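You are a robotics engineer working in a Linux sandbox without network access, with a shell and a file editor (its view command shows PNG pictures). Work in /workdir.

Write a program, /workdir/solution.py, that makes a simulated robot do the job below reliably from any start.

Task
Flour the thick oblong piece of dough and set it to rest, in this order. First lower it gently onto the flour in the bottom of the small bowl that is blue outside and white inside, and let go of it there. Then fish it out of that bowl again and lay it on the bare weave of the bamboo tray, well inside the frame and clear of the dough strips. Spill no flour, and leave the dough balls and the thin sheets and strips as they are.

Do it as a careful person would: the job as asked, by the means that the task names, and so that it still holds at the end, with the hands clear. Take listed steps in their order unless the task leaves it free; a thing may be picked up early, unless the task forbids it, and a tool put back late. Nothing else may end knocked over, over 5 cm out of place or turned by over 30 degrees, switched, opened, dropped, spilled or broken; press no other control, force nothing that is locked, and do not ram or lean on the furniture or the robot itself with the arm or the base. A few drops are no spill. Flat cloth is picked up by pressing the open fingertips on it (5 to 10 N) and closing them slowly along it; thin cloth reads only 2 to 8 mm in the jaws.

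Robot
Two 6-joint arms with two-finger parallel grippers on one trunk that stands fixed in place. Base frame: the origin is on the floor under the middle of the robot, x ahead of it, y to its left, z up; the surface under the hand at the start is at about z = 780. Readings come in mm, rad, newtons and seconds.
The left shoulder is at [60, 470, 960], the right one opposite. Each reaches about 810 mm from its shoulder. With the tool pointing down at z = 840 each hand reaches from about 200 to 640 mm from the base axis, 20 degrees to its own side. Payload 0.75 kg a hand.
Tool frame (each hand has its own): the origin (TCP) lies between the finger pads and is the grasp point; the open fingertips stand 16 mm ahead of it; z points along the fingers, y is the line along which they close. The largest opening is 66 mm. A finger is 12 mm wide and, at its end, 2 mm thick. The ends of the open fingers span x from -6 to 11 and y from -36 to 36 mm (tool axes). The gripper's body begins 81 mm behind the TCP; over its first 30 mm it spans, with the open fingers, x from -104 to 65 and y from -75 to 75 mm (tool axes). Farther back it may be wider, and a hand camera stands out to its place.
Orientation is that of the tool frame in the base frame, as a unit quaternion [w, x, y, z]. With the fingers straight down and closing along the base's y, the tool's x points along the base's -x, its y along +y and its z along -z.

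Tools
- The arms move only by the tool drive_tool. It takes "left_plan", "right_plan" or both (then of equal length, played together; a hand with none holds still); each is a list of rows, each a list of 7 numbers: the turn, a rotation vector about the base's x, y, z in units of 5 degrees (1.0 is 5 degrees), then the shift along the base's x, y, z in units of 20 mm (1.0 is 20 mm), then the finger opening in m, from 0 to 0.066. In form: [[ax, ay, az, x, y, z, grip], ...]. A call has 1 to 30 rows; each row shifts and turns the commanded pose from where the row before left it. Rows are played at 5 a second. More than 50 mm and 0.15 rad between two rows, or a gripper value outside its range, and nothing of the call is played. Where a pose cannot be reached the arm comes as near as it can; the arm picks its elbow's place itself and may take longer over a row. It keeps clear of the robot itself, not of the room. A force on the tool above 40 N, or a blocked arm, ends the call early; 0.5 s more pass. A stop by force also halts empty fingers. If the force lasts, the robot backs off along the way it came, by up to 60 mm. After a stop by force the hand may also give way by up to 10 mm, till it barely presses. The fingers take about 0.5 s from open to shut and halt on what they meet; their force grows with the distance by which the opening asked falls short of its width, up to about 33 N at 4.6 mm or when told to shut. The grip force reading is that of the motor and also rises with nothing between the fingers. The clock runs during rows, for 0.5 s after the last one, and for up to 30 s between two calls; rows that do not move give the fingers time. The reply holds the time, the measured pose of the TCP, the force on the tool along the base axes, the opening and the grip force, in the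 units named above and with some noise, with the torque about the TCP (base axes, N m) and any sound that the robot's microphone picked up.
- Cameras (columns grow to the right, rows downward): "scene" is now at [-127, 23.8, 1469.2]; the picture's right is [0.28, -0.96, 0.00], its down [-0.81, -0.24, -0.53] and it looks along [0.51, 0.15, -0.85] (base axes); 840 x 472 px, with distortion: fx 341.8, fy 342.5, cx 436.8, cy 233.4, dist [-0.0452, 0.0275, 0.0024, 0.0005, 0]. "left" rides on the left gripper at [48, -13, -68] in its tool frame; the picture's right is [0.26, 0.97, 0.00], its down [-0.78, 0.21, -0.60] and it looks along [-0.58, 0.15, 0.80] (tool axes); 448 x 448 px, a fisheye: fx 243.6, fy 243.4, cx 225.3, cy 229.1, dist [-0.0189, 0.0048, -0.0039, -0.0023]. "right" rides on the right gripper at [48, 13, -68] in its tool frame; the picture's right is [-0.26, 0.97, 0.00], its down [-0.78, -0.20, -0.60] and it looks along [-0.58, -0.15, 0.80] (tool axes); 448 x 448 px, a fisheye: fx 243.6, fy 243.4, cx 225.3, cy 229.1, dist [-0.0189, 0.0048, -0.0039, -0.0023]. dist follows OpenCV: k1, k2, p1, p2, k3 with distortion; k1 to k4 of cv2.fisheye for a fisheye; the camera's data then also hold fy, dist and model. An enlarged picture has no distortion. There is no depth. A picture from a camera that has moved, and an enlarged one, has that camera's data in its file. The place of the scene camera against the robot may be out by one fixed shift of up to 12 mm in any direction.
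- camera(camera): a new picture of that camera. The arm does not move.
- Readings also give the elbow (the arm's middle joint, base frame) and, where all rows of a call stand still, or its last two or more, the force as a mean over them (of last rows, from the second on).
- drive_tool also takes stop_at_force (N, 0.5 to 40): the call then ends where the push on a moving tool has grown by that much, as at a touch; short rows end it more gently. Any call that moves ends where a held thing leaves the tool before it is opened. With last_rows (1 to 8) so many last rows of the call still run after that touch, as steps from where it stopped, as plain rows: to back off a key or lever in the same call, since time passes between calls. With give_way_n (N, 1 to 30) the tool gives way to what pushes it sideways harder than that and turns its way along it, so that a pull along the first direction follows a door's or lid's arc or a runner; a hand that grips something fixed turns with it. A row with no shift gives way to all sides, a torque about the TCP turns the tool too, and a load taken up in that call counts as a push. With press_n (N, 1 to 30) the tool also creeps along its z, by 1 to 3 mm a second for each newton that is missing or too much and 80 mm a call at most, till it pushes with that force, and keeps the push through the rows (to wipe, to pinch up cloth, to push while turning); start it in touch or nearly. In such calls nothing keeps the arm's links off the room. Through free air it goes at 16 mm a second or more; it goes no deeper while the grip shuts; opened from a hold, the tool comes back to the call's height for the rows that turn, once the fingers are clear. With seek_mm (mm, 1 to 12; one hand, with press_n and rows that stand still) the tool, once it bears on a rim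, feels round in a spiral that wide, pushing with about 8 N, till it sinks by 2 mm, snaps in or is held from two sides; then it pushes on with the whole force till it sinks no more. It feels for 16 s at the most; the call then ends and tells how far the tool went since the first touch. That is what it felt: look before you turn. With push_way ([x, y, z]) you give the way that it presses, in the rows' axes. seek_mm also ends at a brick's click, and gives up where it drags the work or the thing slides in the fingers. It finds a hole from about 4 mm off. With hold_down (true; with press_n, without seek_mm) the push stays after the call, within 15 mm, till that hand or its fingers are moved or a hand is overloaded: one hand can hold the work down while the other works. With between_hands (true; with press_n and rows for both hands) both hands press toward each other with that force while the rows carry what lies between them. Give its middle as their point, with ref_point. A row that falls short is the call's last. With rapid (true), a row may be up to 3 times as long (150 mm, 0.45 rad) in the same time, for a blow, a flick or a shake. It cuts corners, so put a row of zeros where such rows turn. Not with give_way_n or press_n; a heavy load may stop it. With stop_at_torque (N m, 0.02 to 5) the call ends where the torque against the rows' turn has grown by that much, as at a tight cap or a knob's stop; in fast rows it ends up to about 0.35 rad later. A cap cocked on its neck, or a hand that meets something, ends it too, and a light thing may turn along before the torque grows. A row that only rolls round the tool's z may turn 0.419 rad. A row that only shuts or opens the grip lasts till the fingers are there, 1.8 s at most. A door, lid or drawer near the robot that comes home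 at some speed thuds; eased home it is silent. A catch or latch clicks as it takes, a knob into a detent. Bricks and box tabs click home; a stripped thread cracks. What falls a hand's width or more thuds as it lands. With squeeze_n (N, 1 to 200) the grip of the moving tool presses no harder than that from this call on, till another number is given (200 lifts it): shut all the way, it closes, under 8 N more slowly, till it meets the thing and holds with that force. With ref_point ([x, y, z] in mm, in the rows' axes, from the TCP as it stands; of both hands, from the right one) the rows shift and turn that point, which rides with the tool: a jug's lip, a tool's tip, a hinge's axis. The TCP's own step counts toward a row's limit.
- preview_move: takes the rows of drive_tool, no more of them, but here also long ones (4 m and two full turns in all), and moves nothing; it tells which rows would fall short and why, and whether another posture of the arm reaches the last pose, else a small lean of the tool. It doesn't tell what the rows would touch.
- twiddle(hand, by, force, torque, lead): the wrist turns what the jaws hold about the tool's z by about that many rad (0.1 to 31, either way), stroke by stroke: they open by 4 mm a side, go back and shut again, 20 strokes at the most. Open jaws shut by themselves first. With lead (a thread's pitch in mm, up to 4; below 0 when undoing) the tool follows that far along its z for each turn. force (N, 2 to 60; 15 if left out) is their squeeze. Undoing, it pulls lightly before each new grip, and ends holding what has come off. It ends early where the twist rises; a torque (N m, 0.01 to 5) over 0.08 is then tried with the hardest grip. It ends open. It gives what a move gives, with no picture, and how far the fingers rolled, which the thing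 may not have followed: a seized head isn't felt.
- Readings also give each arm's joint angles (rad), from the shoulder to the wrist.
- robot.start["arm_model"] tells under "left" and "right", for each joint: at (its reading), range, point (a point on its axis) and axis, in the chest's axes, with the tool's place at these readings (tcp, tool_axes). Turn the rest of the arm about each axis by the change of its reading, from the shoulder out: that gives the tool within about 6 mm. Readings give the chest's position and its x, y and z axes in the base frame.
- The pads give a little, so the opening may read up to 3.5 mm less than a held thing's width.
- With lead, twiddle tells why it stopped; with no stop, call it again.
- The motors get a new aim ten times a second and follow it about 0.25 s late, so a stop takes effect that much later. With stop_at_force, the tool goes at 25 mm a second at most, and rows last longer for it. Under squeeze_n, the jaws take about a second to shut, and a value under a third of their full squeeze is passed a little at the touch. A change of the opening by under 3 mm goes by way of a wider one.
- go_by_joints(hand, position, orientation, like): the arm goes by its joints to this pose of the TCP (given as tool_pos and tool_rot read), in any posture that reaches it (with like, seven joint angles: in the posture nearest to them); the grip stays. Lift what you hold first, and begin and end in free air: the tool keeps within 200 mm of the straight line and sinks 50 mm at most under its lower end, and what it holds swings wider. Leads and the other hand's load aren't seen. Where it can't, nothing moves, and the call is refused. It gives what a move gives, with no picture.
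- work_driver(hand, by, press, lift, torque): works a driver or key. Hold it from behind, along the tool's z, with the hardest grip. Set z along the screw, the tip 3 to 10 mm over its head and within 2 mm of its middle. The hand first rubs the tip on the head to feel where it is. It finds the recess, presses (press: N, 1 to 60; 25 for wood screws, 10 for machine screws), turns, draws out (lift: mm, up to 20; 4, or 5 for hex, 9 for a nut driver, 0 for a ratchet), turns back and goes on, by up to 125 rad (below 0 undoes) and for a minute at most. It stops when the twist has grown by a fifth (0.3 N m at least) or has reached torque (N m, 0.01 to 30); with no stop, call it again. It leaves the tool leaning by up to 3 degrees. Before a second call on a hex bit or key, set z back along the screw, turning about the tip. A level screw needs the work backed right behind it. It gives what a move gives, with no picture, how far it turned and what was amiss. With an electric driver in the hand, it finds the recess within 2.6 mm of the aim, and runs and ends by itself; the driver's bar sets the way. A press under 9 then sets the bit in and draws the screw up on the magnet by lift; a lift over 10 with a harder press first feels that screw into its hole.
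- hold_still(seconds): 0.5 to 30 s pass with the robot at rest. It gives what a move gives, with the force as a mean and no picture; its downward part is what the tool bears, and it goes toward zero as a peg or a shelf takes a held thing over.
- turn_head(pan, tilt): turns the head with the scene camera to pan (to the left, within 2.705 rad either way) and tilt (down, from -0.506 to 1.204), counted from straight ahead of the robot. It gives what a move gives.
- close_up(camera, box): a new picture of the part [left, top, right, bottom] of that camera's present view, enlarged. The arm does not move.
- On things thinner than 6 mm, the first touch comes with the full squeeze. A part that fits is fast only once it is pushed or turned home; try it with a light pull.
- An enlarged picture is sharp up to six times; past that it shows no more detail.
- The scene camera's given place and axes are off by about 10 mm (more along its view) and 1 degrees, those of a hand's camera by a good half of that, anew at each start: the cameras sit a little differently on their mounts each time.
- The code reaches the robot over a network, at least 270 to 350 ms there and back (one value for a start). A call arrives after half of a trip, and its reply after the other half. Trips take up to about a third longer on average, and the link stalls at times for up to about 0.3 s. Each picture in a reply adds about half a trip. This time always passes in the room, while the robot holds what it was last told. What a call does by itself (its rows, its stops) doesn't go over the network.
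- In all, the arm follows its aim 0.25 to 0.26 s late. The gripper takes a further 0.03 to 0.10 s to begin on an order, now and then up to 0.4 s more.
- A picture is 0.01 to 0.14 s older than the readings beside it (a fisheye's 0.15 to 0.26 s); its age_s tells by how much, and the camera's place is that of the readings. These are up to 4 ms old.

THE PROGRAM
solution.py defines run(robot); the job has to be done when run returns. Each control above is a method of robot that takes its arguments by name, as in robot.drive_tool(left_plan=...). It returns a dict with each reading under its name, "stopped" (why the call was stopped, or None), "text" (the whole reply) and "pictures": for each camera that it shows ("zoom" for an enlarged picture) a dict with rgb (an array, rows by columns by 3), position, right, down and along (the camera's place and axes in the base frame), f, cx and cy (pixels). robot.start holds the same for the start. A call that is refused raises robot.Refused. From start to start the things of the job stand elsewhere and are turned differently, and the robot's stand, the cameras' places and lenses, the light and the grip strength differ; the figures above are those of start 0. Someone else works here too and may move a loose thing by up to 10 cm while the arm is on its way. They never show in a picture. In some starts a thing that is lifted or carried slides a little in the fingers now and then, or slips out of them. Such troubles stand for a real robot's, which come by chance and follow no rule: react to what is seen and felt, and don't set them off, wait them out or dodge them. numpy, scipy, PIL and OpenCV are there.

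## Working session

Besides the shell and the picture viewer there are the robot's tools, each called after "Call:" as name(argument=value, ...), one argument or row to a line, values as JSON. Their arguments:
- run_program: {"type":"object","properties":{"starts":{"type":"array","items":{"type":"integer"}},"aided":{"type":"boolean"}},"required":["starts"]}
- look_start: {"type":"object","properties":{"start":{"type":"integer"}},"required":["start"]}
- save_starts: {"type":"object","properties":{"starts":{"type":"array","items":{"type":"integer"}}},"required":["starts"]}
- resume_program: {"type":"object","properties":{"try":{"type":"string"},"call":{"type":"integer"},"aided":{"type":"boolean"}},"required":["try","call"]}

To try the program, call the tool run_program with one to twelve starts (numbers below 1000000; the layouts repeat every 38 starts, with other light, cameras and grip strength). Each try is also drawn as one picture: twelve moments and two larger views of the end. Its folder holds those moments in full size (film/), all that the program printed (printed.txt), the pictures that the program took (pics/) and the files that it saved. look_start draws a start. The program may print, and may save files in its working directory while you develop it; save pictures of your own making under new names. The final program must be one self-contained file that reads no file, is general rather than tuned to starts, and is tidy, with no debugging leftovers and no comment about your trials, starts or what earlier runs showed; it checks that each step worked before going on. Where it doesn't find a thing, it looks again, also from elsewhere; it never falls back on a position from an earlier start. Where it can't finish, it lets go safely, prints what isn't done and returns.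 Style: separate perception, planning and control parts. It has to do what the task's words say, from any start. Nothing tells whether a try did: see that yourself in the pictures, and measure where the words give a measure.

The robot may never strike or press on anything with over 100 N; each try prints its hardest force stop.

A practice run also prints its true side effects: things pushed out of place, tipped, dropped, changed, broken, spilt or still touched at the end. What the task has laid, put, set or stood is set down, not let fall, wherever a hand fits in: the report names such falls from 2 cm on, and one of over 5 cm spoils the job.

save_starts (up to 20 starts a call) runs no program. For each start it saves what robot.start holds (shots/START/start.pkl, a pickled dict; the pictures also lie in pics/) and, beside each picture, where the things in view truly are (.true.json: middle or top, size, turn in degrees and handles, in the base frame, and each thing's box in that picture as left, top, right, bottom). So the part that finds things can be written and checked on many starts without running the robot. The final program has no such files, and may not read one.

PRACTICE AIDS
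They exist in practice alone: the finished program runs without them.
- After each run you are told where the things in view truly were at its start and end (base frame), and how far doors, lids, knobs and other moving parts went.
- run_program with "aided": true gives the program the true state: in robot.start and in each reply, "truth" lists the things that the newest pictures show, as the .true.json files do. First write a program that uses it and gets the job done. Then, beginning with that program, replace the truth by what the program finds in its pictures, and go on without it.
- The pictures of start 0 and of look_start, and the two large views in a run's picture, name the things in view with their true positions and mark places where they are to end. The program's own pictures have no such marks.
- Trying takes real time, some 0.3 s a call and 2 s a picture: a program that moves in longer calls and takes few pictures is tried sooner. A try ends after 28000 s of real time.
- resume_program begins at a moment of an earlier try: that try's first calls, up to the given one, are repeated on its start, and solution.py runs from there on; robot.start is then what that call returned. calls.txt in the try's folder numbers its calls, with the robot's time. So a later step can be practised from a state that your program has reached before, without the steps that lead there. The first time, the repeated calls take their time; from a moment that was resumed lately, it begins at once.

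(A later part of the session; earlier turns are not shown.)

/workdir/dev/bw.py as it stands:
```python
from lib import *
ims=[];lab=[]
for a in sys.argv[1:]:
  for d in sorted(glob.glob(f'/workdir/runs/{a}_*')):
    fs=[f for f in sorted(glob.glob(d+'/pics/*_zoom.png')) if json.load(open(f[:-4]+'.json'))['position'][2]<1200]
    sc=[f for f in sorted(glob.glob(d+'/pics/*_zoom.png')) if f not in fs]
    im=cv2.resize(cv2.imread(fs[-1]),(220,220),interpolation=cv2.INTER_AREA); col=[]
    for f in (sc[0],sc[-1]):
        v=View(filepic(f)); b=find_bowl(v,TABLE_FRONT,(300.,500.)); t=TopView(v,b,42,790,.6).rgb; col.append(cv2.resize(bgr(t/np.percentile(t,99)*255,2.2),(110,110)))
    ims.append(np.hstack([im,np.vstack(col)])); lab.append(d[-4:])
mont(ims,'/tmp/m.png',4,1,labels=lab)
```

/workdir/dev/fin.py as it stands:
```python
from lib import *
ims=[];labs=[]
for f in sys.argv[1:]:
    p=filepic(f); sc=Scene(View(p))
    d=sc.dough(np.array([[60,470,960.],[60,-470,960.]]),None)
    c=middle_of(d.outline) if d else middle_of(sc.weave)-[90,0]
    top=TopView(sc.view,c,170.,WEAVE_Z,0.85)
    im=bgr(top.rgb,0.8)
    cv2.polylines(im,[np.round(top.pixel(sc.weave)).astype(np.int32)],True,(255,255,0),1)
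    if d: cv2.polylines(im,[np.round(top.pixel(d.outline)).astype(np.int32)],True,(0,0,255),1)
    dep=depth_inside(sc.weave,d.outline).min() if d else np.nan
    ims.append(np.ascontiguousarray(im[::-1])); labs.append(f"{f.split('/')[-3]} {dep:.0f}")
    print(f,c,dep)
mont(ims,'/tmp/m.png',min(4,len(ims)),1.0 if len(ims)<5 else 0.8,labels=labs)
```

```bash
cd /workdir; cat src/h_skills.py; cat src/g_arm.py
```

```text
# ======================================================================
# Control: what a hand does
# ======================================================================

CARRY_Z = RIM_Z + 26.0
BOWL_GAP = 38.0          # jaws opened this far stay clear of the bowl's wall
FOLD_GAP = 14.0          # jaws closed this far have raised a fold, whose sides are about to meet
HOLDING_GAP = 8.2        # a fold that is squeezed much thinner than this stirs up the flour
FOLD_WIDTH = 38.0        # a dough that looks narrower than this stands in a fold


def look_for(arm, name, find):
    """What `find` makes out in the hand's view; at need the hand rises and looks again."""
    for z in (0.0, CARRY_Z + 30, CARRY_Z + 100):
        arm.rise(z)
        found = find(arm.view(arm.shoot()))
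        if found is not None:
            return found
    raise Trouble(f"the {arm.side} hand does not see the {name}")


def see_bowl(arm, near):
    return look_for(arm, "bowl", lambda view: find_rim(view, near)).middle


def sight_rim(arm, shot, near, errors):
    """The rim in a shot, under that error of the hand which shows it best, or None."""
    found = [(find_rim(view, near), view) for view in (arm.view(shot, error) for error in errors)]
    rim, view = max(found, key=lambda item: len(item[0].points) if item[0] else 0)
    return rim and Sighting(shot.picture, (rim.points - view.position) @ view.axes, rim.middle)


def fit_hand(arm, shots, bowl, errors):
    """The hand's error and the bowl's middle that suit the shots."""
    arm.camera.calibrate(shots)
    for least in (2, 3, 3):
        sightings = list(filter(None, (sight_rim(arm, shot, bowl, errors) for shot in shots)))
        if len(sightings) < least:
            raise Trouble(f"the {arm.side} hand does not see the bowl's rim well enough")
        error, bowl, misfit = fit_hand_error(arm.camera, arm.shoulder, sightings, bowl)
        errors = [error]
    if misfit > 1.8:
        raise Trouble("the bowl's rim does not show alike from all sides")
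    return error, bowl


def calibrate(arm, bowl, z):
    """Finds the true mount of the camera and the true tilt and height of the hand. Returns the bowl's place.

    The hand looks at the bowl's rim from four places above z, and follows a bowl that is found elsewhere.
    """
    guesses = [HandError(arm.shoulder, (roll, pitch, 0.0, 0.0)) for roll in (0, -4, 4) for pitch in (0, -4, 4, -8, 8)]
    shots = []
    for back, side, height, gap in ((50, 30, 85, 44), (40, -25, 45, 22), (45, 0, 28, 66), (15, 0, 24, 36)):
        arm.asked_gap = gap
        for _ in range(2):
            aimed_at, yaw = bowl, outward_yaw(arm, bowl)
            place = bowl - back * direction(yaw) + side * direction(yaw + np.pi / 2)
            arm.move(at_height(place, z + height), tool_axes(yaw + np.pi))
            shot = arm.shoot()
            sighting = sight_rim(arm, shot, bowl, guesses)
            bowl = sighting.middle if sighting else bowl
            if np.linalg.norm(bowl - aimed_at) < 50:
                break
        shots.append(shot)
    arm.error, bowl = fit_hand(arm, shots, bowl, guesses)
    arm.calibrated = True
    arm.rise(CARRY_Z + 20)
    return bowl


def sight_weave(arm, scene, site):
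    """A site on the tray as the empty hand's camera finds it, or else as the head's less exact one did."""
    arm.asked_gap = FULL_GAP
    arm.move(at_height(site.place, CARRY_Z + 50), posture(arm, site, outward_yaw(arm, site.place))[0])
    with suppress(Trouble):
        return site._replace(place=look_for(arm, "weave", lambda view: find_spot(view, scene.view, site.place)))
    return site


def see_dough(arm, site, radius):
    """The dough near a site, by the hand's camera."""
    def on_open_ground(view):
        top = TopView(view, site.place, radius + 50, site.z + 5, (view.position[2] - site.z) / 220)
        return find_dough(top, 0.33, [site.place], radius)

    def in_bowl(view):
        """An enlarged picture is exposed for the white bowl, which glares in a plain one."""
        rim = find_rim(view, site.place)
        if rim is None:
            return None
        bottom = at_height(rim.middle + 58.0 * direction(np.arange(12) * np.pi / 6).T, BOWL_Z)
        close = arm.view(arm.shoot(view.box_around(bottom)))
        return find_dough_in_bowl(close, rim.middle) or find_dough_in_bowl(view, rim.middle)

    return look_for(arm, "dough", in_bowl if site.in_bowl else on_open_ground)


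def hover(arm, site, yaw):
    """Takes the open hand high over a site and returns the dough that it sees there."""
    arm.asked_gap = BOWL_GAP if site.in_bowl else FULL_GAP
    arm.move(at_height(site.place, CARRY_Z + 30), posture(arm, site, yaw)[0])
    return see_dough(arm, site, 150.0)


def approach_dough(arm, site, yaw):
    """Comes down over the dough by stages, looking anew at each."""
    grasp = plan_grasp(hover(arm, site, yaw), site.crease)
    for z in (CARRY_Z,) if site.in_bowl else (CARRY_Z, site.z + 50, site.z + 30):
        site = site._replace(place=grasp.place)
        arm.move(at_height(site.place, z), posture(arm, site, grasp.yaw)[0], 10.0)
        grasp = plan_grasp(see_dough(arm, site, 50.0), site.crease)
        if np.linalg.norm(grasp.place - site.place) > 20:
            raise Trouble("the dough is no longer where it was")
    return grasp, posture(arm, site._replace(place=grasp.place), grasp.yaw)[0]


def come_down(arm, place, z, axes, anew):
    """The joints' play leaves the hand a little off its place; coming down anew mends that."""
    if anew:
        arm.move(at_height(place, z + 15), axes, 5.0)
    arm.move(at_height(place, z), axes, 5.0)


def straddle(arm, site, grasp, axes):
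    """Centres the open jaws just above the dough."""
    spare = (arm.asked_gap - grasp.width) / 2
    leeway = 1.3 if site.in_bowl else np.clip(0.6 * spare, 1.6, 3.0)
    for anew in (False, True, True, True):
        come_down(arm, grasp.place, site.z + 15, axes, anew)
        if spare < 4 and not site.in_bowl:
            outline = see_dough(arm, site._replace(place=grasp.place), 25.0).outline
            grasp = centred_grasp(outline, grasp.place, grasp.yaw, 14.0)
        if abs((arm.tips[:2] - grasp.place) @ direction(grasp.yaw + np.pi / 2)) < leeway:
            break


def touch_down(arm, z):
    if not arm.ease_down(z, z - 20):
        raise Trouble("the fingertips did not meet the surface")


def pick(arm, site, yaw, misses, floured):
    """Takes the dough across its middle and lifts it.

    A flat dough is pushed together into a fold; a fold that already stands is only squeezed, and more
    closely once it has been in the bowl, since each hold leaves it thinner. In the bowl the fingers stay
    above the flour and close slowly right on the fold, since a dough that is dragged through the flour
    flicks it out. Each miss lets them go deeper.
    """
    grasp, axes = approach_dough(arm, site, yaw)
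    arm.asked_gap = float(np.clip(grasp.width + 14, BOWL_GAP, FULL_GAP))
    if site.in_bowl:
        arm.move(at_height(grasp.place, RIM_Z - 8), axes, 8.0)
    straddle(arm, site, grasp, axes)
    standing = grasp.width < FOLD_WIDTH
    if site.in_bowl:
        arm.sink_to(site.z - 3 * (1 + min(misses, 2)))
    elif standing and not misses:
        arm.sink_to(site.z + 2)
    else:
        touch_down(arm, site.z)
    if site.in_bowl or (standing and floured):
        arm.pinch()
    elif standing:
        arm.grip(FOLD_GAP - 3, HOLDING_GAP - 1.2)
    else:
        arm.grip(FOLD_GAP, HOLDING_GAP)
    arm.move(at_height(arm.tips, site.z + 42), axes, 7.0)
    arm.rise(CARRY_Z, 12.0)


def carry(arm, via, site, yaw):
    arm.move(at_height(via, CARRY_Z), tool_axes(outward_yaw(arm, via) + np.pi), 25.0)
    arm.move(at_height(site.place, CARRY_Z), posture(arm, site, yaw)[0], 25.0)


def lower_into_bowl(arm, site, yaw):
    """Lowers the held dough onto the flour and lets go. Returns the site as the hand found it."""
    for z in (CARRY_Z - 4, RIM_Z + 10, RIM_Z - 15):
        for _ in range(4):
            site = site._replace(place=see_bowl(arm, site.place))
            axes, lean = posture(arm, site, yaw)
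            if lean > BOWL_LEAN + LEAN_SLACK:
                raise Trouble(f"the bowl is too far for the {arm.side} hand")
            if np.linalg.norm(arm.tips[:2] - site.place) < 12:
                break
            arm.rise(CARRY_Z)
            arm.move(at_height(site.place, CARRY_Z), axes, 15.0)
        else:
            raise Trouble("the hand did not get over the middle of the bowl")
        arm.move(at_height(site.place, z), axes, 8.0)
    for anew in (False, True, True):
        come_down(arm, site.place, site.z + 13, axes, anew)
        if np.linalg.norm(arm.tips[:2] - site.place) < 3.5:
            break
    arm.sink_to(site.z)
    tips, axes = arm.pose
    arm.let_go(BOWL_GAP)
    return site._replace(crease=Crease(tips[:2] - site.place, split_axes(axes)[0]))


def set_down(arm, site, yaw):
    """Leaves the held dough at the site under the hand. Returns where that was.

    On the tray the jaws open only part way, since a finger may drag the spreading fold along.
    """
    if site.in_bowl:
        return lower_into_bowl(arm, site, yaw)
    arm.move(at_height(site.place, site.z + 24), posture(arm, site, yaw)[0], 10.0)
    height, gap = (8, BOWL_GAP) if site.z == WEAVE_Z else (4, FULL_GAP)
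    arm.sink_to(site.z + height)
    arm.let_go(gap)
    return site


# ======================================================================
# Control: the arms and the head
# ======================================================================

class Link:
    """The robot with its newest readings."""

    def __init__(self, robot):
        self.robot = robot
        self.readings = robot.start

    def call(self, name, **arguments):
        try:
            reply = getattr(self.robot, name)(**arguments)
        except self.robot.Refused as refusal:
            raise Trouble(f"{name} was refused: {refusal}") from refusal
        if "left_tool_pos" in reply:
            self.readings = reply
        return reply

    def picture(self, camera, box=None):
        if box is None:
            return self.call("camera", camera=camera)["pictures"][camera]
        return self.call("close_up", camera=camera, box=box)["pictures"]["zoom"]


class Arm:
    """Brings the fingertips to true poses, allowing for the play that friction gives the joints."""

    PLAY = np.array([0.006, 0.042, 0.018, 0.009, 0.011, 0.006]) / 2
    ROW_SHIFT = 45.0
    ROW_TURN = 0.14
    MOST_LEAN = np.radians(45.0)
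    FULL_SQUEEZE = 200.0     # N
    HOLDING_SQUEEZE = 2.0
    CLOSING_SQUEEZE = 4.0
    FIRM_HOLD = 1.3          # a thin fold that is held with less may work loose
    NECK_GAP = 8.6           # here the jaws meet a fold that has been held before
    PINCH_GAP = 4.5          # jaws that get closer than this with no force are empty
    LEAST_STEP = 3.1         # the jaws do not follow smaller steps
    JAW_STEP = 3.6           # a row

    def __init__(self, link, side):
        self.link, self.side = link, side
        self.kinematics = Kinematics(link.readings, side)
        self.shoulder = self.kinematics.shoulder
        self.camera = HandCamera(link.readings["pictures"][side], *self._read_tcp())
        self.error = HandError(self.shoulder)
        self.calibrated = False
        self.lead = np.zeros(6)          # how far each joint's aim is ahead of it, within its play
        self.asked_gap = self.sent_gap = FULL_GAP
        self.asked_squeeze = self.sent_squeeze = self.FULL_SQUEEZE
        self.holding = False
        self.parked = False

    def _reading(self, name):
        return np.array(self.link.readings[f"{self.side}_{name}"], float)

    def _read_tcp(self):
        return self._reading("tool_pos"), Rotation.from_quat(np.roll(self._reading("tool_rot"), -1)).as_matrix()

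    def _joints(self):
        return self.kinematics.inverse(*self._read_tcp(), self._reading("joint angles")[self.kinematics.used])

    @property
    def pose(self):
        tcp, axes = self._read_tcp()
        return self.error.to_true(tcp + axes @ TIPS, axes)

    @property
    def tips(self):
        return self.pose[0]

    @property
    def gap(self):
        return float(np.clip(self._reading("finger_gap"), 0.0, FULL_GAP))

    @property
    def slack(self):
        """Whether the jaws have closed as far as asked and press on nothing."""
        return self.gap < self.asked_gap + 2 and self._reading("finger_force") < 0.45

    def spare_reach(self, tips, axes):
        return self.kinematics.spare_reach(*self.error.to_read(tips, axes))

    def shoot(self, box=None):
        return Shot(self.link.picture(self.side, box), self.gap, self.holding)

    def view(self, shot, error=None):
        pose = (error or self.error).to_true(*self.camera.read_pose(shot.picture))
        view = View(shot.picture, self.camera.pose(*pose))
        view.clear = self.camera.clear_pixels(view, shot.gap, shot.loaded)
        return view

    def _path(self, tips, axes, step):
        """TCP poses, as they should read, along a straight line; the wrist rolls within its range."""
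        ends = []
        for place, turn in (self.pose, (tips, axes)):
            heading, tilt = split_axes(turn)
            middle = bearing(place - self.shoulder) + np.pi
            ends.append(np.r_[place, tilt, middle + wrap(heading - middle)])
        change = ends[1] - ends[0]
        count = int(max(np.linalg.norm(change[:3]) / step, np.linalg.norm(change[3:]) / 0.1)) + 1
        for state in np.linspace(*ends, count + 1)[1:]:
            place, turn = self.error.to_read(state[:3], rotation(state[3:6]) @ tool_axes(state[6]))
            turn = self.kinematics.lean_out(place, turn)
            yield place - turn @ TIPS, turn

    def _rows(self, shift, turn=np.zeros(3)):
        count = int(max(np.linalg.norm(shift) / self.ROW_SHIFT, np.linalg.norm(turn) / self.ROW_TURN)) + 1
        return [np.r_[np.degrees(turn) / 5, shift / 20] / count] * count

    def _with_jaws(self, rows):
        """The rows with an opening that goes slowly to the asked one, and more rows where that takes longer."""
        count = max(1, int(abs(self.asked_gap - self.sent_gap) / self.JAW_STEP))
        rows = rows + [np.zeros(6)] * (count - len(rows))
        gaps = np.interp(np.arange(len(rows)) + 1, [0, count], [self.sent_gap, self.asked_gap])
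        return np.c_[rows, gaps / 1000].tolist()

    def _is_harmless(self, stop):
        """Dough that yields is reported as having left the jaws, and a stretched arm's friction as a level force."""
        stretched = self.spare_reach(*self.pose) < 15 and abs(self._reading("force")[2]) < 15
        return "left the tool" in stop or ("force" in stop and stretched)

    def _drive(self, rows):
        """Plays the rows. False if they were cut short with nothing amiss."""
        rows, jaw_range = self._with_jaws(rows), sorted((self.sent_gap, self.asked_gap))
        unchanged = (self.sent_gap, self.sent_squeeze) == (self.asked_gap, self.asked_squeeze)
        options = {} if unchanged else {"squeeze_n": self.asked_squeeze}
        self.sent_gap, self.sent_squeeze, self.parked = self.asked_gap, self.asked_squeeze, False
        for first in range(0, len(rows), 30):
            plan = {f"{self.side}_plan": rows[first:first + 30]}
            stop = self.link.call("drive_tool", **plan, **options)["stopped"]
            if stop:
                self.link.call("hold_still", seconds=0.5)
                self.lead, self.sent_gap = np.zeros(6), np.clip(self.gap, *jaw_range)
            if stop and not self._is_harmless(stop):
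                raise Trouble(f"the {self.side} arm {stop}")
            tightened = self.holding and self._tighten_if_slack()
            if stop or tightened:
                return False
        return True

    def _tighten_if_slack(self):
        if self.slack:
            self.link.call("hold_still", seconds=0.5)
        if not self.slack:
            return False
        if self.asked_gap < self.PINCH_GAP:
            self.holding = False
            raise Lost(f"the {self.side} hand has lost the dough")
        self.asked_gap -= self.LEAST_STEP
        self._drive([np.zeros(6)] * 4)
        return True

    def _go(self, tips, axes, step):
        kinematics = self.kinematics
        (tcp, turn), joints = self._read_tcp(), self._joints()
        lead, run, rows = self.lead, np.zeros(6), []
        ahead = kinematics.forward(joints)[2] @ lead
        rest = joints
        for next_tcp, next_turn in self._path(tips, axes, step):
            joints = kinematics.inverse(next_tcp, next_turn, joints)
            change = np.where(np.abs(joints - rest) > 0.0008 + 0.1 * self.PLAY, joints - rest, 0.0)
            rest = rest + change
            run = np.where(change * run < 0, 0.0, run) + change
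            lead = np.where(change != 0, np.sign(change) * self.PLAY, lead)
            next_ahead = kinematics.forward(joints)[2] @ lead
            extra = next_ahead - ahead
            rows += self._rows(next_tcp - tcp + extra[:3],
                               rotation_vector(next_turn @ turn.T) + extra[3:] / kinematics.LEVER)
            tcp, turn, ahead = next_tcp, next_turn, next_ahead
        if not self._drive(rows):
            return False
        short = joints - self._joints()
        dragged = np.abs(run) > np.abs(short) + 0.002
        self.lead = np.where(dragged, lead, np.clip(lead + short, -self.PLAY, self.PLAY))
        return True

    def move(self, tips, axes, step=30.0):
        """Goes straight to a pose, by about `step` a row, leaning out where the arm is too short."""
        if -self.kinematics.lean_out(tips, axes)[2, 2] < np.cos(self.MOST_LEAN):
            raise Trouble(f"the place is too far for the {self.side} hand")
        if not any(self._go(tips, axes, step) for _ in range(3)) or np.linalg.norm(self.tips - tips) > 45:
            raise Trouble(f"the {self.side} hand did not get to its place")

    def rise(self, z, step=15.0):
        tips, axes = self.pose
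        if tips[2] < z - 3:
            self.move(at_height(tips, z), axes, step)

    def _work_jaws(self, gap):
        self.asked_gap = gap
        if not any(self._drive([]) or abs(self.gap - gap) < 3 for _ in range(4)):
            raise Trouble(f"the {self.side} hand's jaws do not move")

    def _squeeze(self, gap):
        """Follows the yielding dough towards the gap. Returns the force of the hold.

        The jaws follow by jerks, so the squeeze is eased before the dough leaves the ground.
        """
        self.asked_gap, forces = gap, []
        for squeeze in (self.CLOSING_SQUEEZE, self.CLOSING_SQUEEZE, self.HOLDING_SQUEEZE):
            self.asked_squeeze = squeeze
            self._drive([])
            forces.append(self._reading("finger_force"))
        return np.mean(forces[1:])

    def grip(self, sliding_gap, holding_gap):
        """Slides the fingers together, which raises a fold, and holds that."""
        self._work_jaws(sliding_gap)
        self.holding = True
        self._squeeze(holding_gap)

    def pinch(self):
        """Closes on a standing fold by steps, so as not to jolt it; anew and a little closer if the hold is weak."""
        for steps in (2, 1, 0):
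            self._work_jaws(self.NECK_GAP + steps * self.JAW_STEP)
        if self._squeeze(self.PINCH_GAP) < self.FIRM_HOLD:
            self.let_go(self.NECK_GAP)
            self._squeeze(self.PINCH_GAP - 1)
        self.holding = True
        self._tighten_if_slack()

    def let_go(self, gap):
        self.holding, self.sent_gap, self.asked_squeeze = False, self.gap, self.FULL_SQUEEZE
        self._work_jaws(gap)
        if self.gap < gap / 2:
            raise Trouble(f"the {self.side} hand did not open")

    def _relax(self):
        """Takes each joint's aim back to where the joint is, so that the hand neither creeps nor presses."""
        ahead = self.kinematics.forward(self._joints())[2] @ self.lead
        self.lead = np.zeros(6)
        self._drive(self._rows(-ahead[:3], -ahead[3:] / self.kinematics.LEVER))

    def ease_down(self, z, lowest):
        """Sinks to just above z, then by small steps till two in a row stall, and rests lightly there.

        Returns whether that happened above the lowest level.
        """
        self.sink(self.tips[2] - z - 4)
        pressed = 0.0
        while pressed < 3:
            aim = self.tips[2] - 2.0
            if aim < lowest - 1:
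                return False
            self.sink(2.0)
            short = self.tips[2] - aim
            pressed = pressed + short if short > 1.5 else 0.0
        self.sink(-pressed)
        self._relax()
        return True

    def sink_to(self, z):
        """Sinks by small steps to z, unless something bears the hand before."""
        allowed = self.tips[2] - z + 7
        while self.tips[2] > z + 1 and allowed > 0:
            depth = min(4.0, self.tips[2] - z)
            self.sink(depth)
            allowed -= depth
        self._relax()

    def sink(self, depth):
        """Lowers the aim straight down, which leaves the joints' play as it is."""
        count = int(abs(depth) / 4) + 1
        self._drive(self._rows(-depth / count * UP) * count)

    def park(self):
        """Up and aside, out of the head camera's sight of the table."""
        if not self.parked:
            self.rise(RIM_Z + 60)
            place = self.shoulder + [240.0, 90.0 * np.sign(self.shoulder[1]), 80.0]
            self.move(place, tool_axes(np.pi), 40.0)
            self.parked = True


class Head:
    """The head camera. Its aim is trued on a thing whose place a hand has measured."""

    POSES = ((0.1, 0.85), (-0.1, 0.95), (0.3, 0.8))
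    WORK_AREA = ((200, 0), (260, -330), (500, -420), (260, 330), (520, 740), (1000, 400))

    def __init__(self, link):
        self.link = link
        self.poses = cycle(self.POSES)
        self.box = None
        self.correction = np.eye(3)

    def look_elsewhere(self):
        pan, tilt = next(self.poses)
        self.link.call("turn_head", pan=pan, tilt=tilt)
        self.box = View(self.link.picture("scene")).box_around(at_height(self.WORK_AREA, TABLE_Z))

    def shoot(self):
        if self.box is None:
            self.look_elsewhere()
        return self.link.picture("scene", self.box)

    def view(self, picture):
        position, axes = camera_pose(picture)
        return View(picture, (position, self.correction @ axes))

    def true_up(self, view, seen, measured):
        a, b = ((point - view.position) / np.linalg.norm(point - view.position) for point in (seen, measured))
        self.correction = rotation(np.cross(a, b)) @ self.correction
```

View /workdir/runs/188_start1189/film.png

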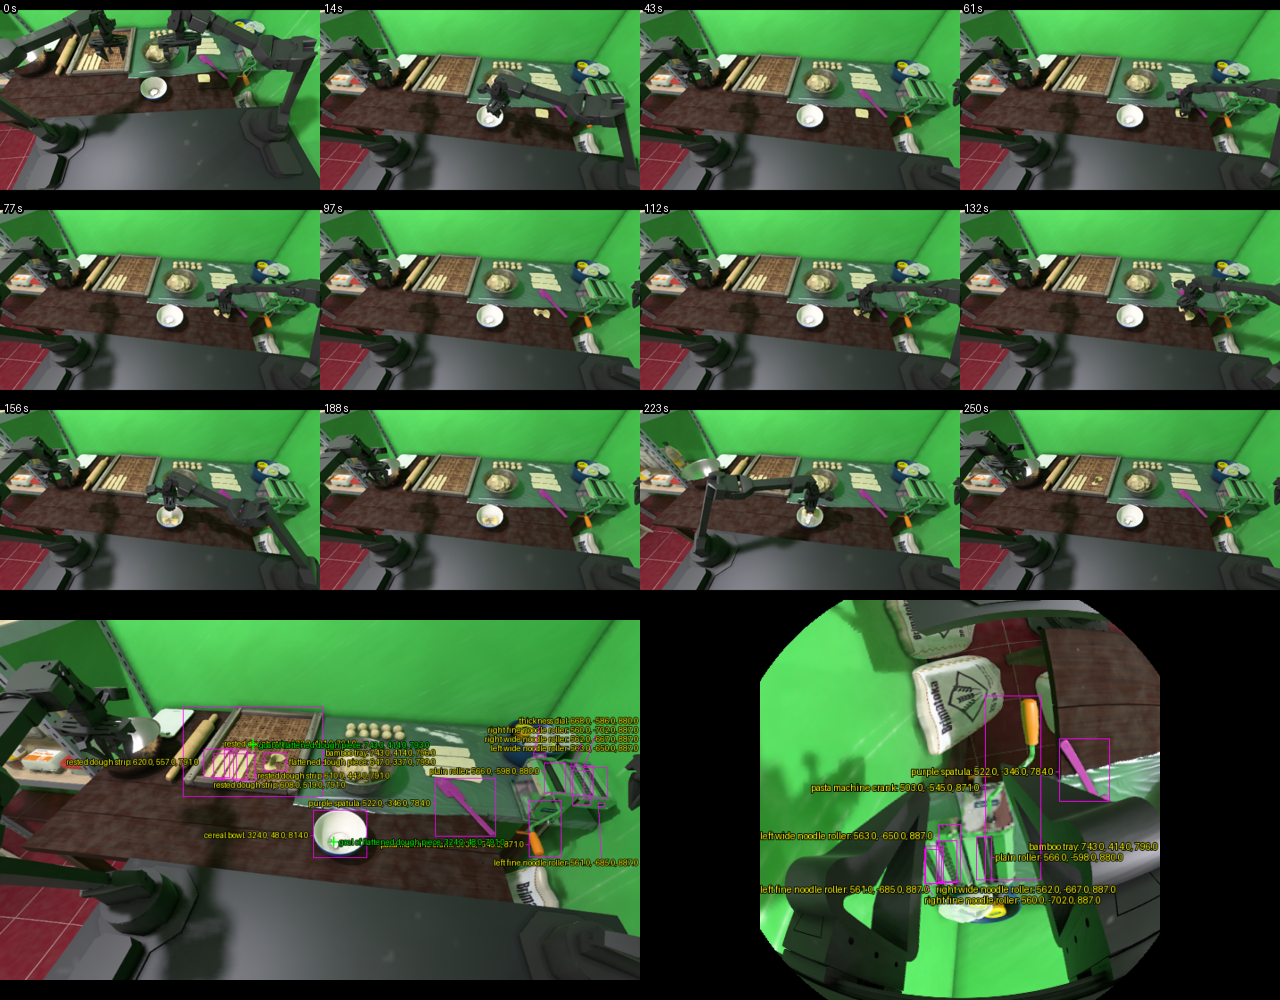

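```bash
cd /workdir; cat dev/peek.py; cp dev/peek.py solution.py
```

```text
import numpy as np
def run(robot):
    r=robot.start
    if 'left_tool_pos' not in r: r=robot.hold_still(seconds=0.5)
    h=min(('left','right'),key=lambda s:r[s+'_tool_pos'][2])
    p=robot.camera(camera=h)
    print(h,r[h+'_tool_pos'],r[h+'_finger_gap'],r[h+'_finger_force'],r.get('stopped'),[np.round(np.array(t['centre'])-r[h+'_tool_pos']).tolist() for t in p.get('truth',[]) if t['name'].startswith('flatt')],[l for l in r['text'].split('\n') if 'sound' in l or 'hear' in l])
```

Call:
resume_program(
  try="188_start1189",
  call=39,
  aided=true,
)

```text
start 1189: the program ran to its end; ended at 76 s after 1 calls; force stops 0; side effects: dough piece is still touched; picture: runs/189_start1189/film.png
truly, at the start (base frame, mm): flattened dough piece middle [427.0, -265.0, 784.0]; cereal bowl middle [324.0, 48.0, 814.0], turned -136.0 degrees; bamboo tray middle [743.0, 414.0, 796.0], turned 89.0 degrees; dough lump middle [616.0, 24.0, 827.0]; floury dough bowl middle [608.0, 8.0, 827.0], turned -90.0 degrees; rested dough strip middle [610.0, 443.0, 791.0], its own corners [[689.0, 426.0, 790.0], [689.0, 453.0, 791.0], [532.0, 460.0, 791.0], [531.0, 433.0, 791.0]], 100% lying open; rested dough strip middle [622.0, 481.0, 791.0], its own corners [[711.0, 465.0, 790.0], [710.0, 495.0, 791.0], [533.0, 496.0, 791.0], [534.0, 465.0, 791.0]], 100% lying open
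truly, at the end (base frame, mm): flattened dough piece middle [426.0, -266.0, 788.0]; cereal bowl middle [324.0, 48.0, 814.0], turned -136.0 degrees; bamboo tray middle [743.0, 414.0, 796.0], turned 89.0 degrees; purple spatula middle [522.0, -346.0, 784.0], turned -151.0 degrees; dough sheet middle [676.0, -335.0, 782.0]; pasta machine crank middle [503.0, -545.0, 871.0], turned to -0.0 degrees (shut 0.0, open 360.0); dough sheet middle [740.0, -336.0, 782.0]; floury dough bowl middle [608.0, 8.0, 827.0], turned -90.0 degrees; dough lump middle [616.0, 24.0, 827.0]; plain roller middle [566.0, -598.0, 880.0], turned to -0.0 degrees (shut 0.0, open 360.0); dough sheet middle [804.0, -326.0, 782.0]; rested dough strip middle [608.0, 519.0, 791.0], its own corners [[682.0, 504.0, 790.0], [682.0, 530.0, 790.0], [533.0, 534.0, 790.0], [533.0, 508.0, 790.0]], 100% lying open; rested dough strip middle [620.0, 557.0, 791.0], its own corners [[702.0, 537.0, 791.0], [703.0, 566.0, 791.0], [537.0, 576.0, 790.0], [536.0, 547.0, 791.0]], 100% lying open; thickness dial middle [668.0, -586.0, 880.0], turned to 45.0 degrees (shut 0.0, open 270.0); rested dough strip middle [622.0, 481.0, 791.0], its own corners [[711.0, 465.0, 790.0], [710.0, 495.0, 791.0], [533.0, 496.0, 791.0], [534.0, 465.0, 791.0]], 100% lying open; rested dough strip middle [610.0, 443.0, 791.0], its own corners [[689.0, 426.0, 790.0], [689.0, 453.0, 791.0], [532.0, 460.0, 791.0], [531.0, 433.0, 791.0]], 100% lying open
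truly, parts that move: pasta machine crank turns from 0 (shut) to 360 (open) degrees: -0 at the start, -0 to -0 on the way, -0 at the end; plain roller turns from 0 (shut) to 360 (open) degrees: -0 at the start, -0 to -0 on the way, -0 at the end; thickness dial turns from 0 (shut) to 270 (open) degrees: 45 at the start, 45 to 45 on the way, 45 at the end
right [425.9, -253.1, 796.9] 9.3 1.8 None [[0.0, -13.0, -9.0]] []
```

Call:
resume_program(
  try="188_start1189",
  call=41,
  aided=true,
)

```text
start 1189: the program ran to its end; ended at 79 s after 1 calls; force stops 0; side effects: dough piece is still touched; picture: runs/190_start1189/film.png
truly, at the start (base frame, mm): flattened dough piece middle [427.0, -265.0, 784.0]; cereal bowl middle [324.0, 48.0, 814.0], turned -136.0 degrees; bamboo tray middle [743.0, 414.0, 796.0], turned 89.0 degrees; dough lump middle [616.0, 24.0, 827.0]; floury dough bowl middle [608.0, 8.0, 827.0], turned -90.0 degrees; rested dough strip middle [610.0, 443.0, 791.0], its own corners [[689.0, 426.0, 790.0], [689.0, 453.0, 791.0], [532.0, 460.0, 791.0], [531.0, 433.0, 791.0]], 100% lying open; rested dough strip middle [622.0, 481.0, 791.0], its own corners [[711.0, 465.0, 790.0], [710.0, 495.0, 791.0], [533.0, 496.0, 791.0], [534.0, 465.0, 791.0]], 100% lying open
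truly, at the end (base frame, mm): flattened dough piece middle [426.0, -266.0, 788.0]; cereal bowl middle [324.0, 48.0, 814.0], turned -136.0 degrees; bamboo tray middle [743.0, 414.0, 796.0], turned 89.0 degrees; purple spatula middle [522.0, -346.0, 784.0], turned -151.0 degrees; dough sheet middle [676.0, -335.0, 782.0]; pasta machine crank middle [503.0, -545.0, 871.0], turned to -0.0 degrees (shut 0.0, open 360.0); dough sheet middle [740.0, -336.0, 782.0]; floury dough bowl middle [608.0, 8.0, 827.0], turned -90.0 degrees; dough lump middle [616.0, 24.0, 827.0]; plain roller middle [566.0, -598.0, 880.0], turned to -0.0 degrees (shut 0.0, open 360.0); dough sheet middle [804.0, -326.0, 782.0]; rested dough strip middle [608.0, 519.0, 791.0], its own corners [[682.0, 504.0, 790.0], [682.0, 530.0, 790.0], [533.0, 534.0, 790.0], [533.0, 508.0, 790.0]], 100% lying open; rested dough strip middle [620.0, 557.0, 791.0], its own corners [[702.0, 537.0, 791.0], [703.0, 566.0, 791.0], [537.0, 576.0, 790.0], [536.0, 547.0, 791.0]], 100% lying open; thickness dial middle [668.0, -586.0, 880.0], turned to 45.0 degrees (shut 0.0, open 270.0); rested dough strip middle [622.0, 481.0, 791.0], its own corners [[711.0, 465.0, 790.0], [710.0, 495.0, 791.0], [533.0, 496.0, 791.0], [534.0, 465.0, 791.0]], 100% lying open; rested dough strip middle [610.0, 443.0, 791.0], its own corners [[689.0, 426.0, 790.0], [689.0, 453.0, 791.0], [532.0, 460.0, 791.0], [531.0, 433.0, 791.0]], 100% lying open
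truly, parts that move: pasta machine crank turns from 0 (shut) to 360 (open) degrees: -0 at the start, -0 to -0 on the way, -0 at the end; plain roller turns from 0 (shut) to 360 (open) degrees: -0 at the start, -0 to -0 on the way, -0 at the end; thickness dial turns from 0 (shut) to 270 (open) degrees: 45 at the start, 45 to 45 on the way, 45 at the end
right [426.0, -253.0, 796.9] 8.6 0.1 None [[0.0, -13.0, -9.0]] []
```

Call:
resume_program(
  try="188_start1189",
  call=43,
  aided=true,
)

```text
start 1189: the program ran to its end; ended at 82 s after 1 calls; force stops 0; side effects: none; picture: runs/191_start1189/film.png
truly, at the start (base frame, mm): flattened dough piece middle [427.0, -265.0, 784.0]; cereal bowl middle [324.0, 48.0, 814.0], turned -136.0 degrees; bamboo tray middle [743.0, 414.0, 796.0], turned 89.0 degrees; dough lump middle [616.0, 24.0, 827.0]; floury dough bowl middle [608.0, 8.0, 827.0], turned -90.0 degrees; rested dough strip middle [610.0, 443.0, 791.0], its own corners [[689.0, 426.0, 790.0], [689.0, 453.0, 791.0], [532.0, 460.0, 791.0], [531.0, 433.0, 791.0]], 100% lying open; rested dough strip middle [622.0, 481.0, 791.0], its own corners [[711.0, 465.0, 790.0], [710.0, 495.0, 791.0], [533.0, 496.0, 791.0], [534.0, 465.0, 791.0]], 100% lying open
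truly, at the end (base frame, mm): flattened dough piece middle [427.0, -266.0, 788.0]; cereal bowl middle [324.0, 48.0, 814.0], turned -136.0 degrees; bamboo tray middle [743.0, 414.0, 796.0], turned 89.0 degrees; purple spatula middle [522.0, -346.0, 784.0], turned -151.0 degrees; dough sheet middle [676.0, -335.0, 782.0]; pasta machine crank middle [503.0, -545.0, 871.0], turned to -0.0 degrees (shut 0.0, open 360.0); floury dough bowl middle [608.0, 8.0, 827.0], turned -90.0 degrees; dough sheet middle [740.0, -336.0, 782.0]; dough lump middle [616.0, 24.0, 827.0]; plain roller middle [566.0, -598.0, 880.0], turned to -0.0 degrees (shut 0.0, open 360.0); dough sheet middle [804.0, -326.0, 782.0]; rested dough strip middle [608.0, 519.0, 791.0], its own corners [[682.0, 504.0, 790.0], [682.0, 530.0, 790.0], [533.0, 534.0, 790.0], [533.0, 508.0, 790.0]], 100% lying open; thickness dial middle [668.0, -586.0, 880.0], turned to 45.0 degrees (shut 0.0, open 270.0); rested dough strip middle [620.0, 557.0, 791.0], its own corners [[702.0, 537.0, 791.0], [703.0, 566.0, 791.0], [537.0, 576.0, 790.0], [536.0, 547.0, 791.0]], 100% lying open; rested dough strip middle [622.0, 481.0, 791.0], its own corners [[711.0, 465.0, 790.0], [710.0, 495.0, 791.0], [533.0, 496.0, 791.0], [534.0, 465.0, 791.0]], 100% lying open; rested dough strip middle [610.0, 443.0, 791.0], its own corners [[689.0, 426.0, 790.0], [689.0, 453.0, 791.0], [532.0, 460.0, 791.0], [531.0, 433.0, 791.0]], 100% lying open
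truly, parts that move: pasta machine crank turns from 0 (shut) to 360 (open) degrees: -0 at the start, -0 to -0 on the way, -0 at the end; plain roller turns from 0 (shut) to 360 (open) degrees: -0 at the start, -0 to -0 on the way, -0 at the end; thickness dial turns from 0 (shut) to 270 (open) degrees: 45 at the start, 45 to 45 on the way, 45 at the end
right [427.0, -252.5, 835.6] 8.5 0.1 None [[0.0, -14.0, -48.0]] []
```

Call:
resume_program(
  try="188_start1189",
  call=47,
  aided=true,
)

```text
start 1189: the program ran to its end; ended at 88 s after 1 calls; force stops 0; side effects: none; picture: runs/192_start1189/film.png
truly, at the start (base frame, mm): flattened dough piece middle [427.0, -265.0, 784.0]; cereal bowl middle [324.0, 48.0, 814.0], turned -136.0 degrees; bamboo tray middle [743.0, 414.0, 796.0], turned 89.0 degrees; dough lump middle [616.0, 24.0, 827.0]; floury dough bowl middle [608.0, 8.0, 827.0], turned -90.0 degrees; rested dough strip middle [610.0, 443.0, 791.0], its own corners [[689.0, 426.0, 790.0], [689.0, 453.0, 791.0], [532.0, 460.0, 791.0], [531.0, 433.0, 791.0]], 100% lying open; rested dough strip middle [622.0, 481.0, 791.0], its own corners [[711.0, 465.0, 790.0], [710.0, 495.0, 791.0], [533.0, 496.0, 791.0], [534.0, 465.0, 791.0]], 100% lying open
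truly, at the end (base frame, mm): flattened dough piece middle [427.0, -266.0, 788.0]; cereal bowl middle [324.0, 48.0, 814.0], turned -136.0 degrees; bamboo tray middle [743.0, 414.0, 796.0], turned 89.0 degrees; purple spatula middle [522.0, -346.0, 784.0], turned -151.0 degrees; dough sheet middle [676.0, -335.0, 782.0]; pasta machine crank middle [503.0, -545.0, 871.0], turned to -0.0 degrees (shut 0.0, open 360.0); floury dough bowl middle [608.0, 8.0, 827.0], turned -90.0 degrees; dough sheet middle [740.0, -336.0, 782.0]; dough lump middle [616.0, 24.0, 827.0]; plain roller middle [566.0, -598.0, 880.0], turned to -0.0 degrees (shut 0.0, open 360.0); dough sheet middle [804.0, -326.0, 782.0]; rested dough strip middle [608.0, 519.0, 791.0], its own corners [[682.0, 504.0, 790.0], [682.0, 530.0, 790.0], [533.0, 534.0, 790.0], [533.0, 508.0, 790.0]], 100% lying open; thickness dial middle [668.0, -586.0, 880.0], turned to 45.0 degrees (shut 0.0, open 270.0); rested dough strip middle [620.0, 557.0, 791.0], its own corners [[702.0, 537.0, 791.0], [703.0, 566.0, 791.0], [537.0, 576.0, 790.0], [536.0, 547.0, 791.0]], 100% lying open; rested dough strip middle [622.0, 481.0, 791.0], its own corners [[711.0, 465.0, 790.0], [710.0, 495.0, 791.0], [533.0, 496.0, 791.0], [534.0, 465.0, 791.0]], 100% lying open; rested dough strip middle [610.0, 443.0, 791.0], its own corners [[689.0, 426.0, 790.0], [689.0, 453.0, 791.0], [532.0, 460.0, 791.0], [531.0, 433.0, 791.0]], 100% lying open
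truly, parts that move: pasta machine crank turns from 0 (shut) to 360 (open) degrees: -0 at the start, -0 to -0 on the way, -0 at the end; plain roller turns from 0 (shut) to 360 (open) degrees: -0 at the start, -0 to -0 on the way, -0 at the end; thickness dial turns from 0 (shut) to 270 (open) degrees: 45 at the start, 45 to 45 on the way, 45 at the end
right [428.0, -252.2, 838.5] 2.1 0.1 None [[-1.0, -14.0, -50.0]] []
```

```bash
cd /workdir; cp /tmp/final_188.py solution.py; cd dev; python fin.py $(for d in ../runs/188_*; do ls $d/pics/*_zoom.png | tail -1; done) | awk '{printf "%s %d; ", substr($1,18,4), $NF}'; cp /tmp/m.png /tmp/m_fin.png; python bw.py 188 >/dev/null
```

```text
1160 48; 1178 69; 1179 48; 1183 43; 1189 41; 1190 39; 1191 62; 1192 75; 1193 58; 1194 78; 1195 60; 1196 74; 
```

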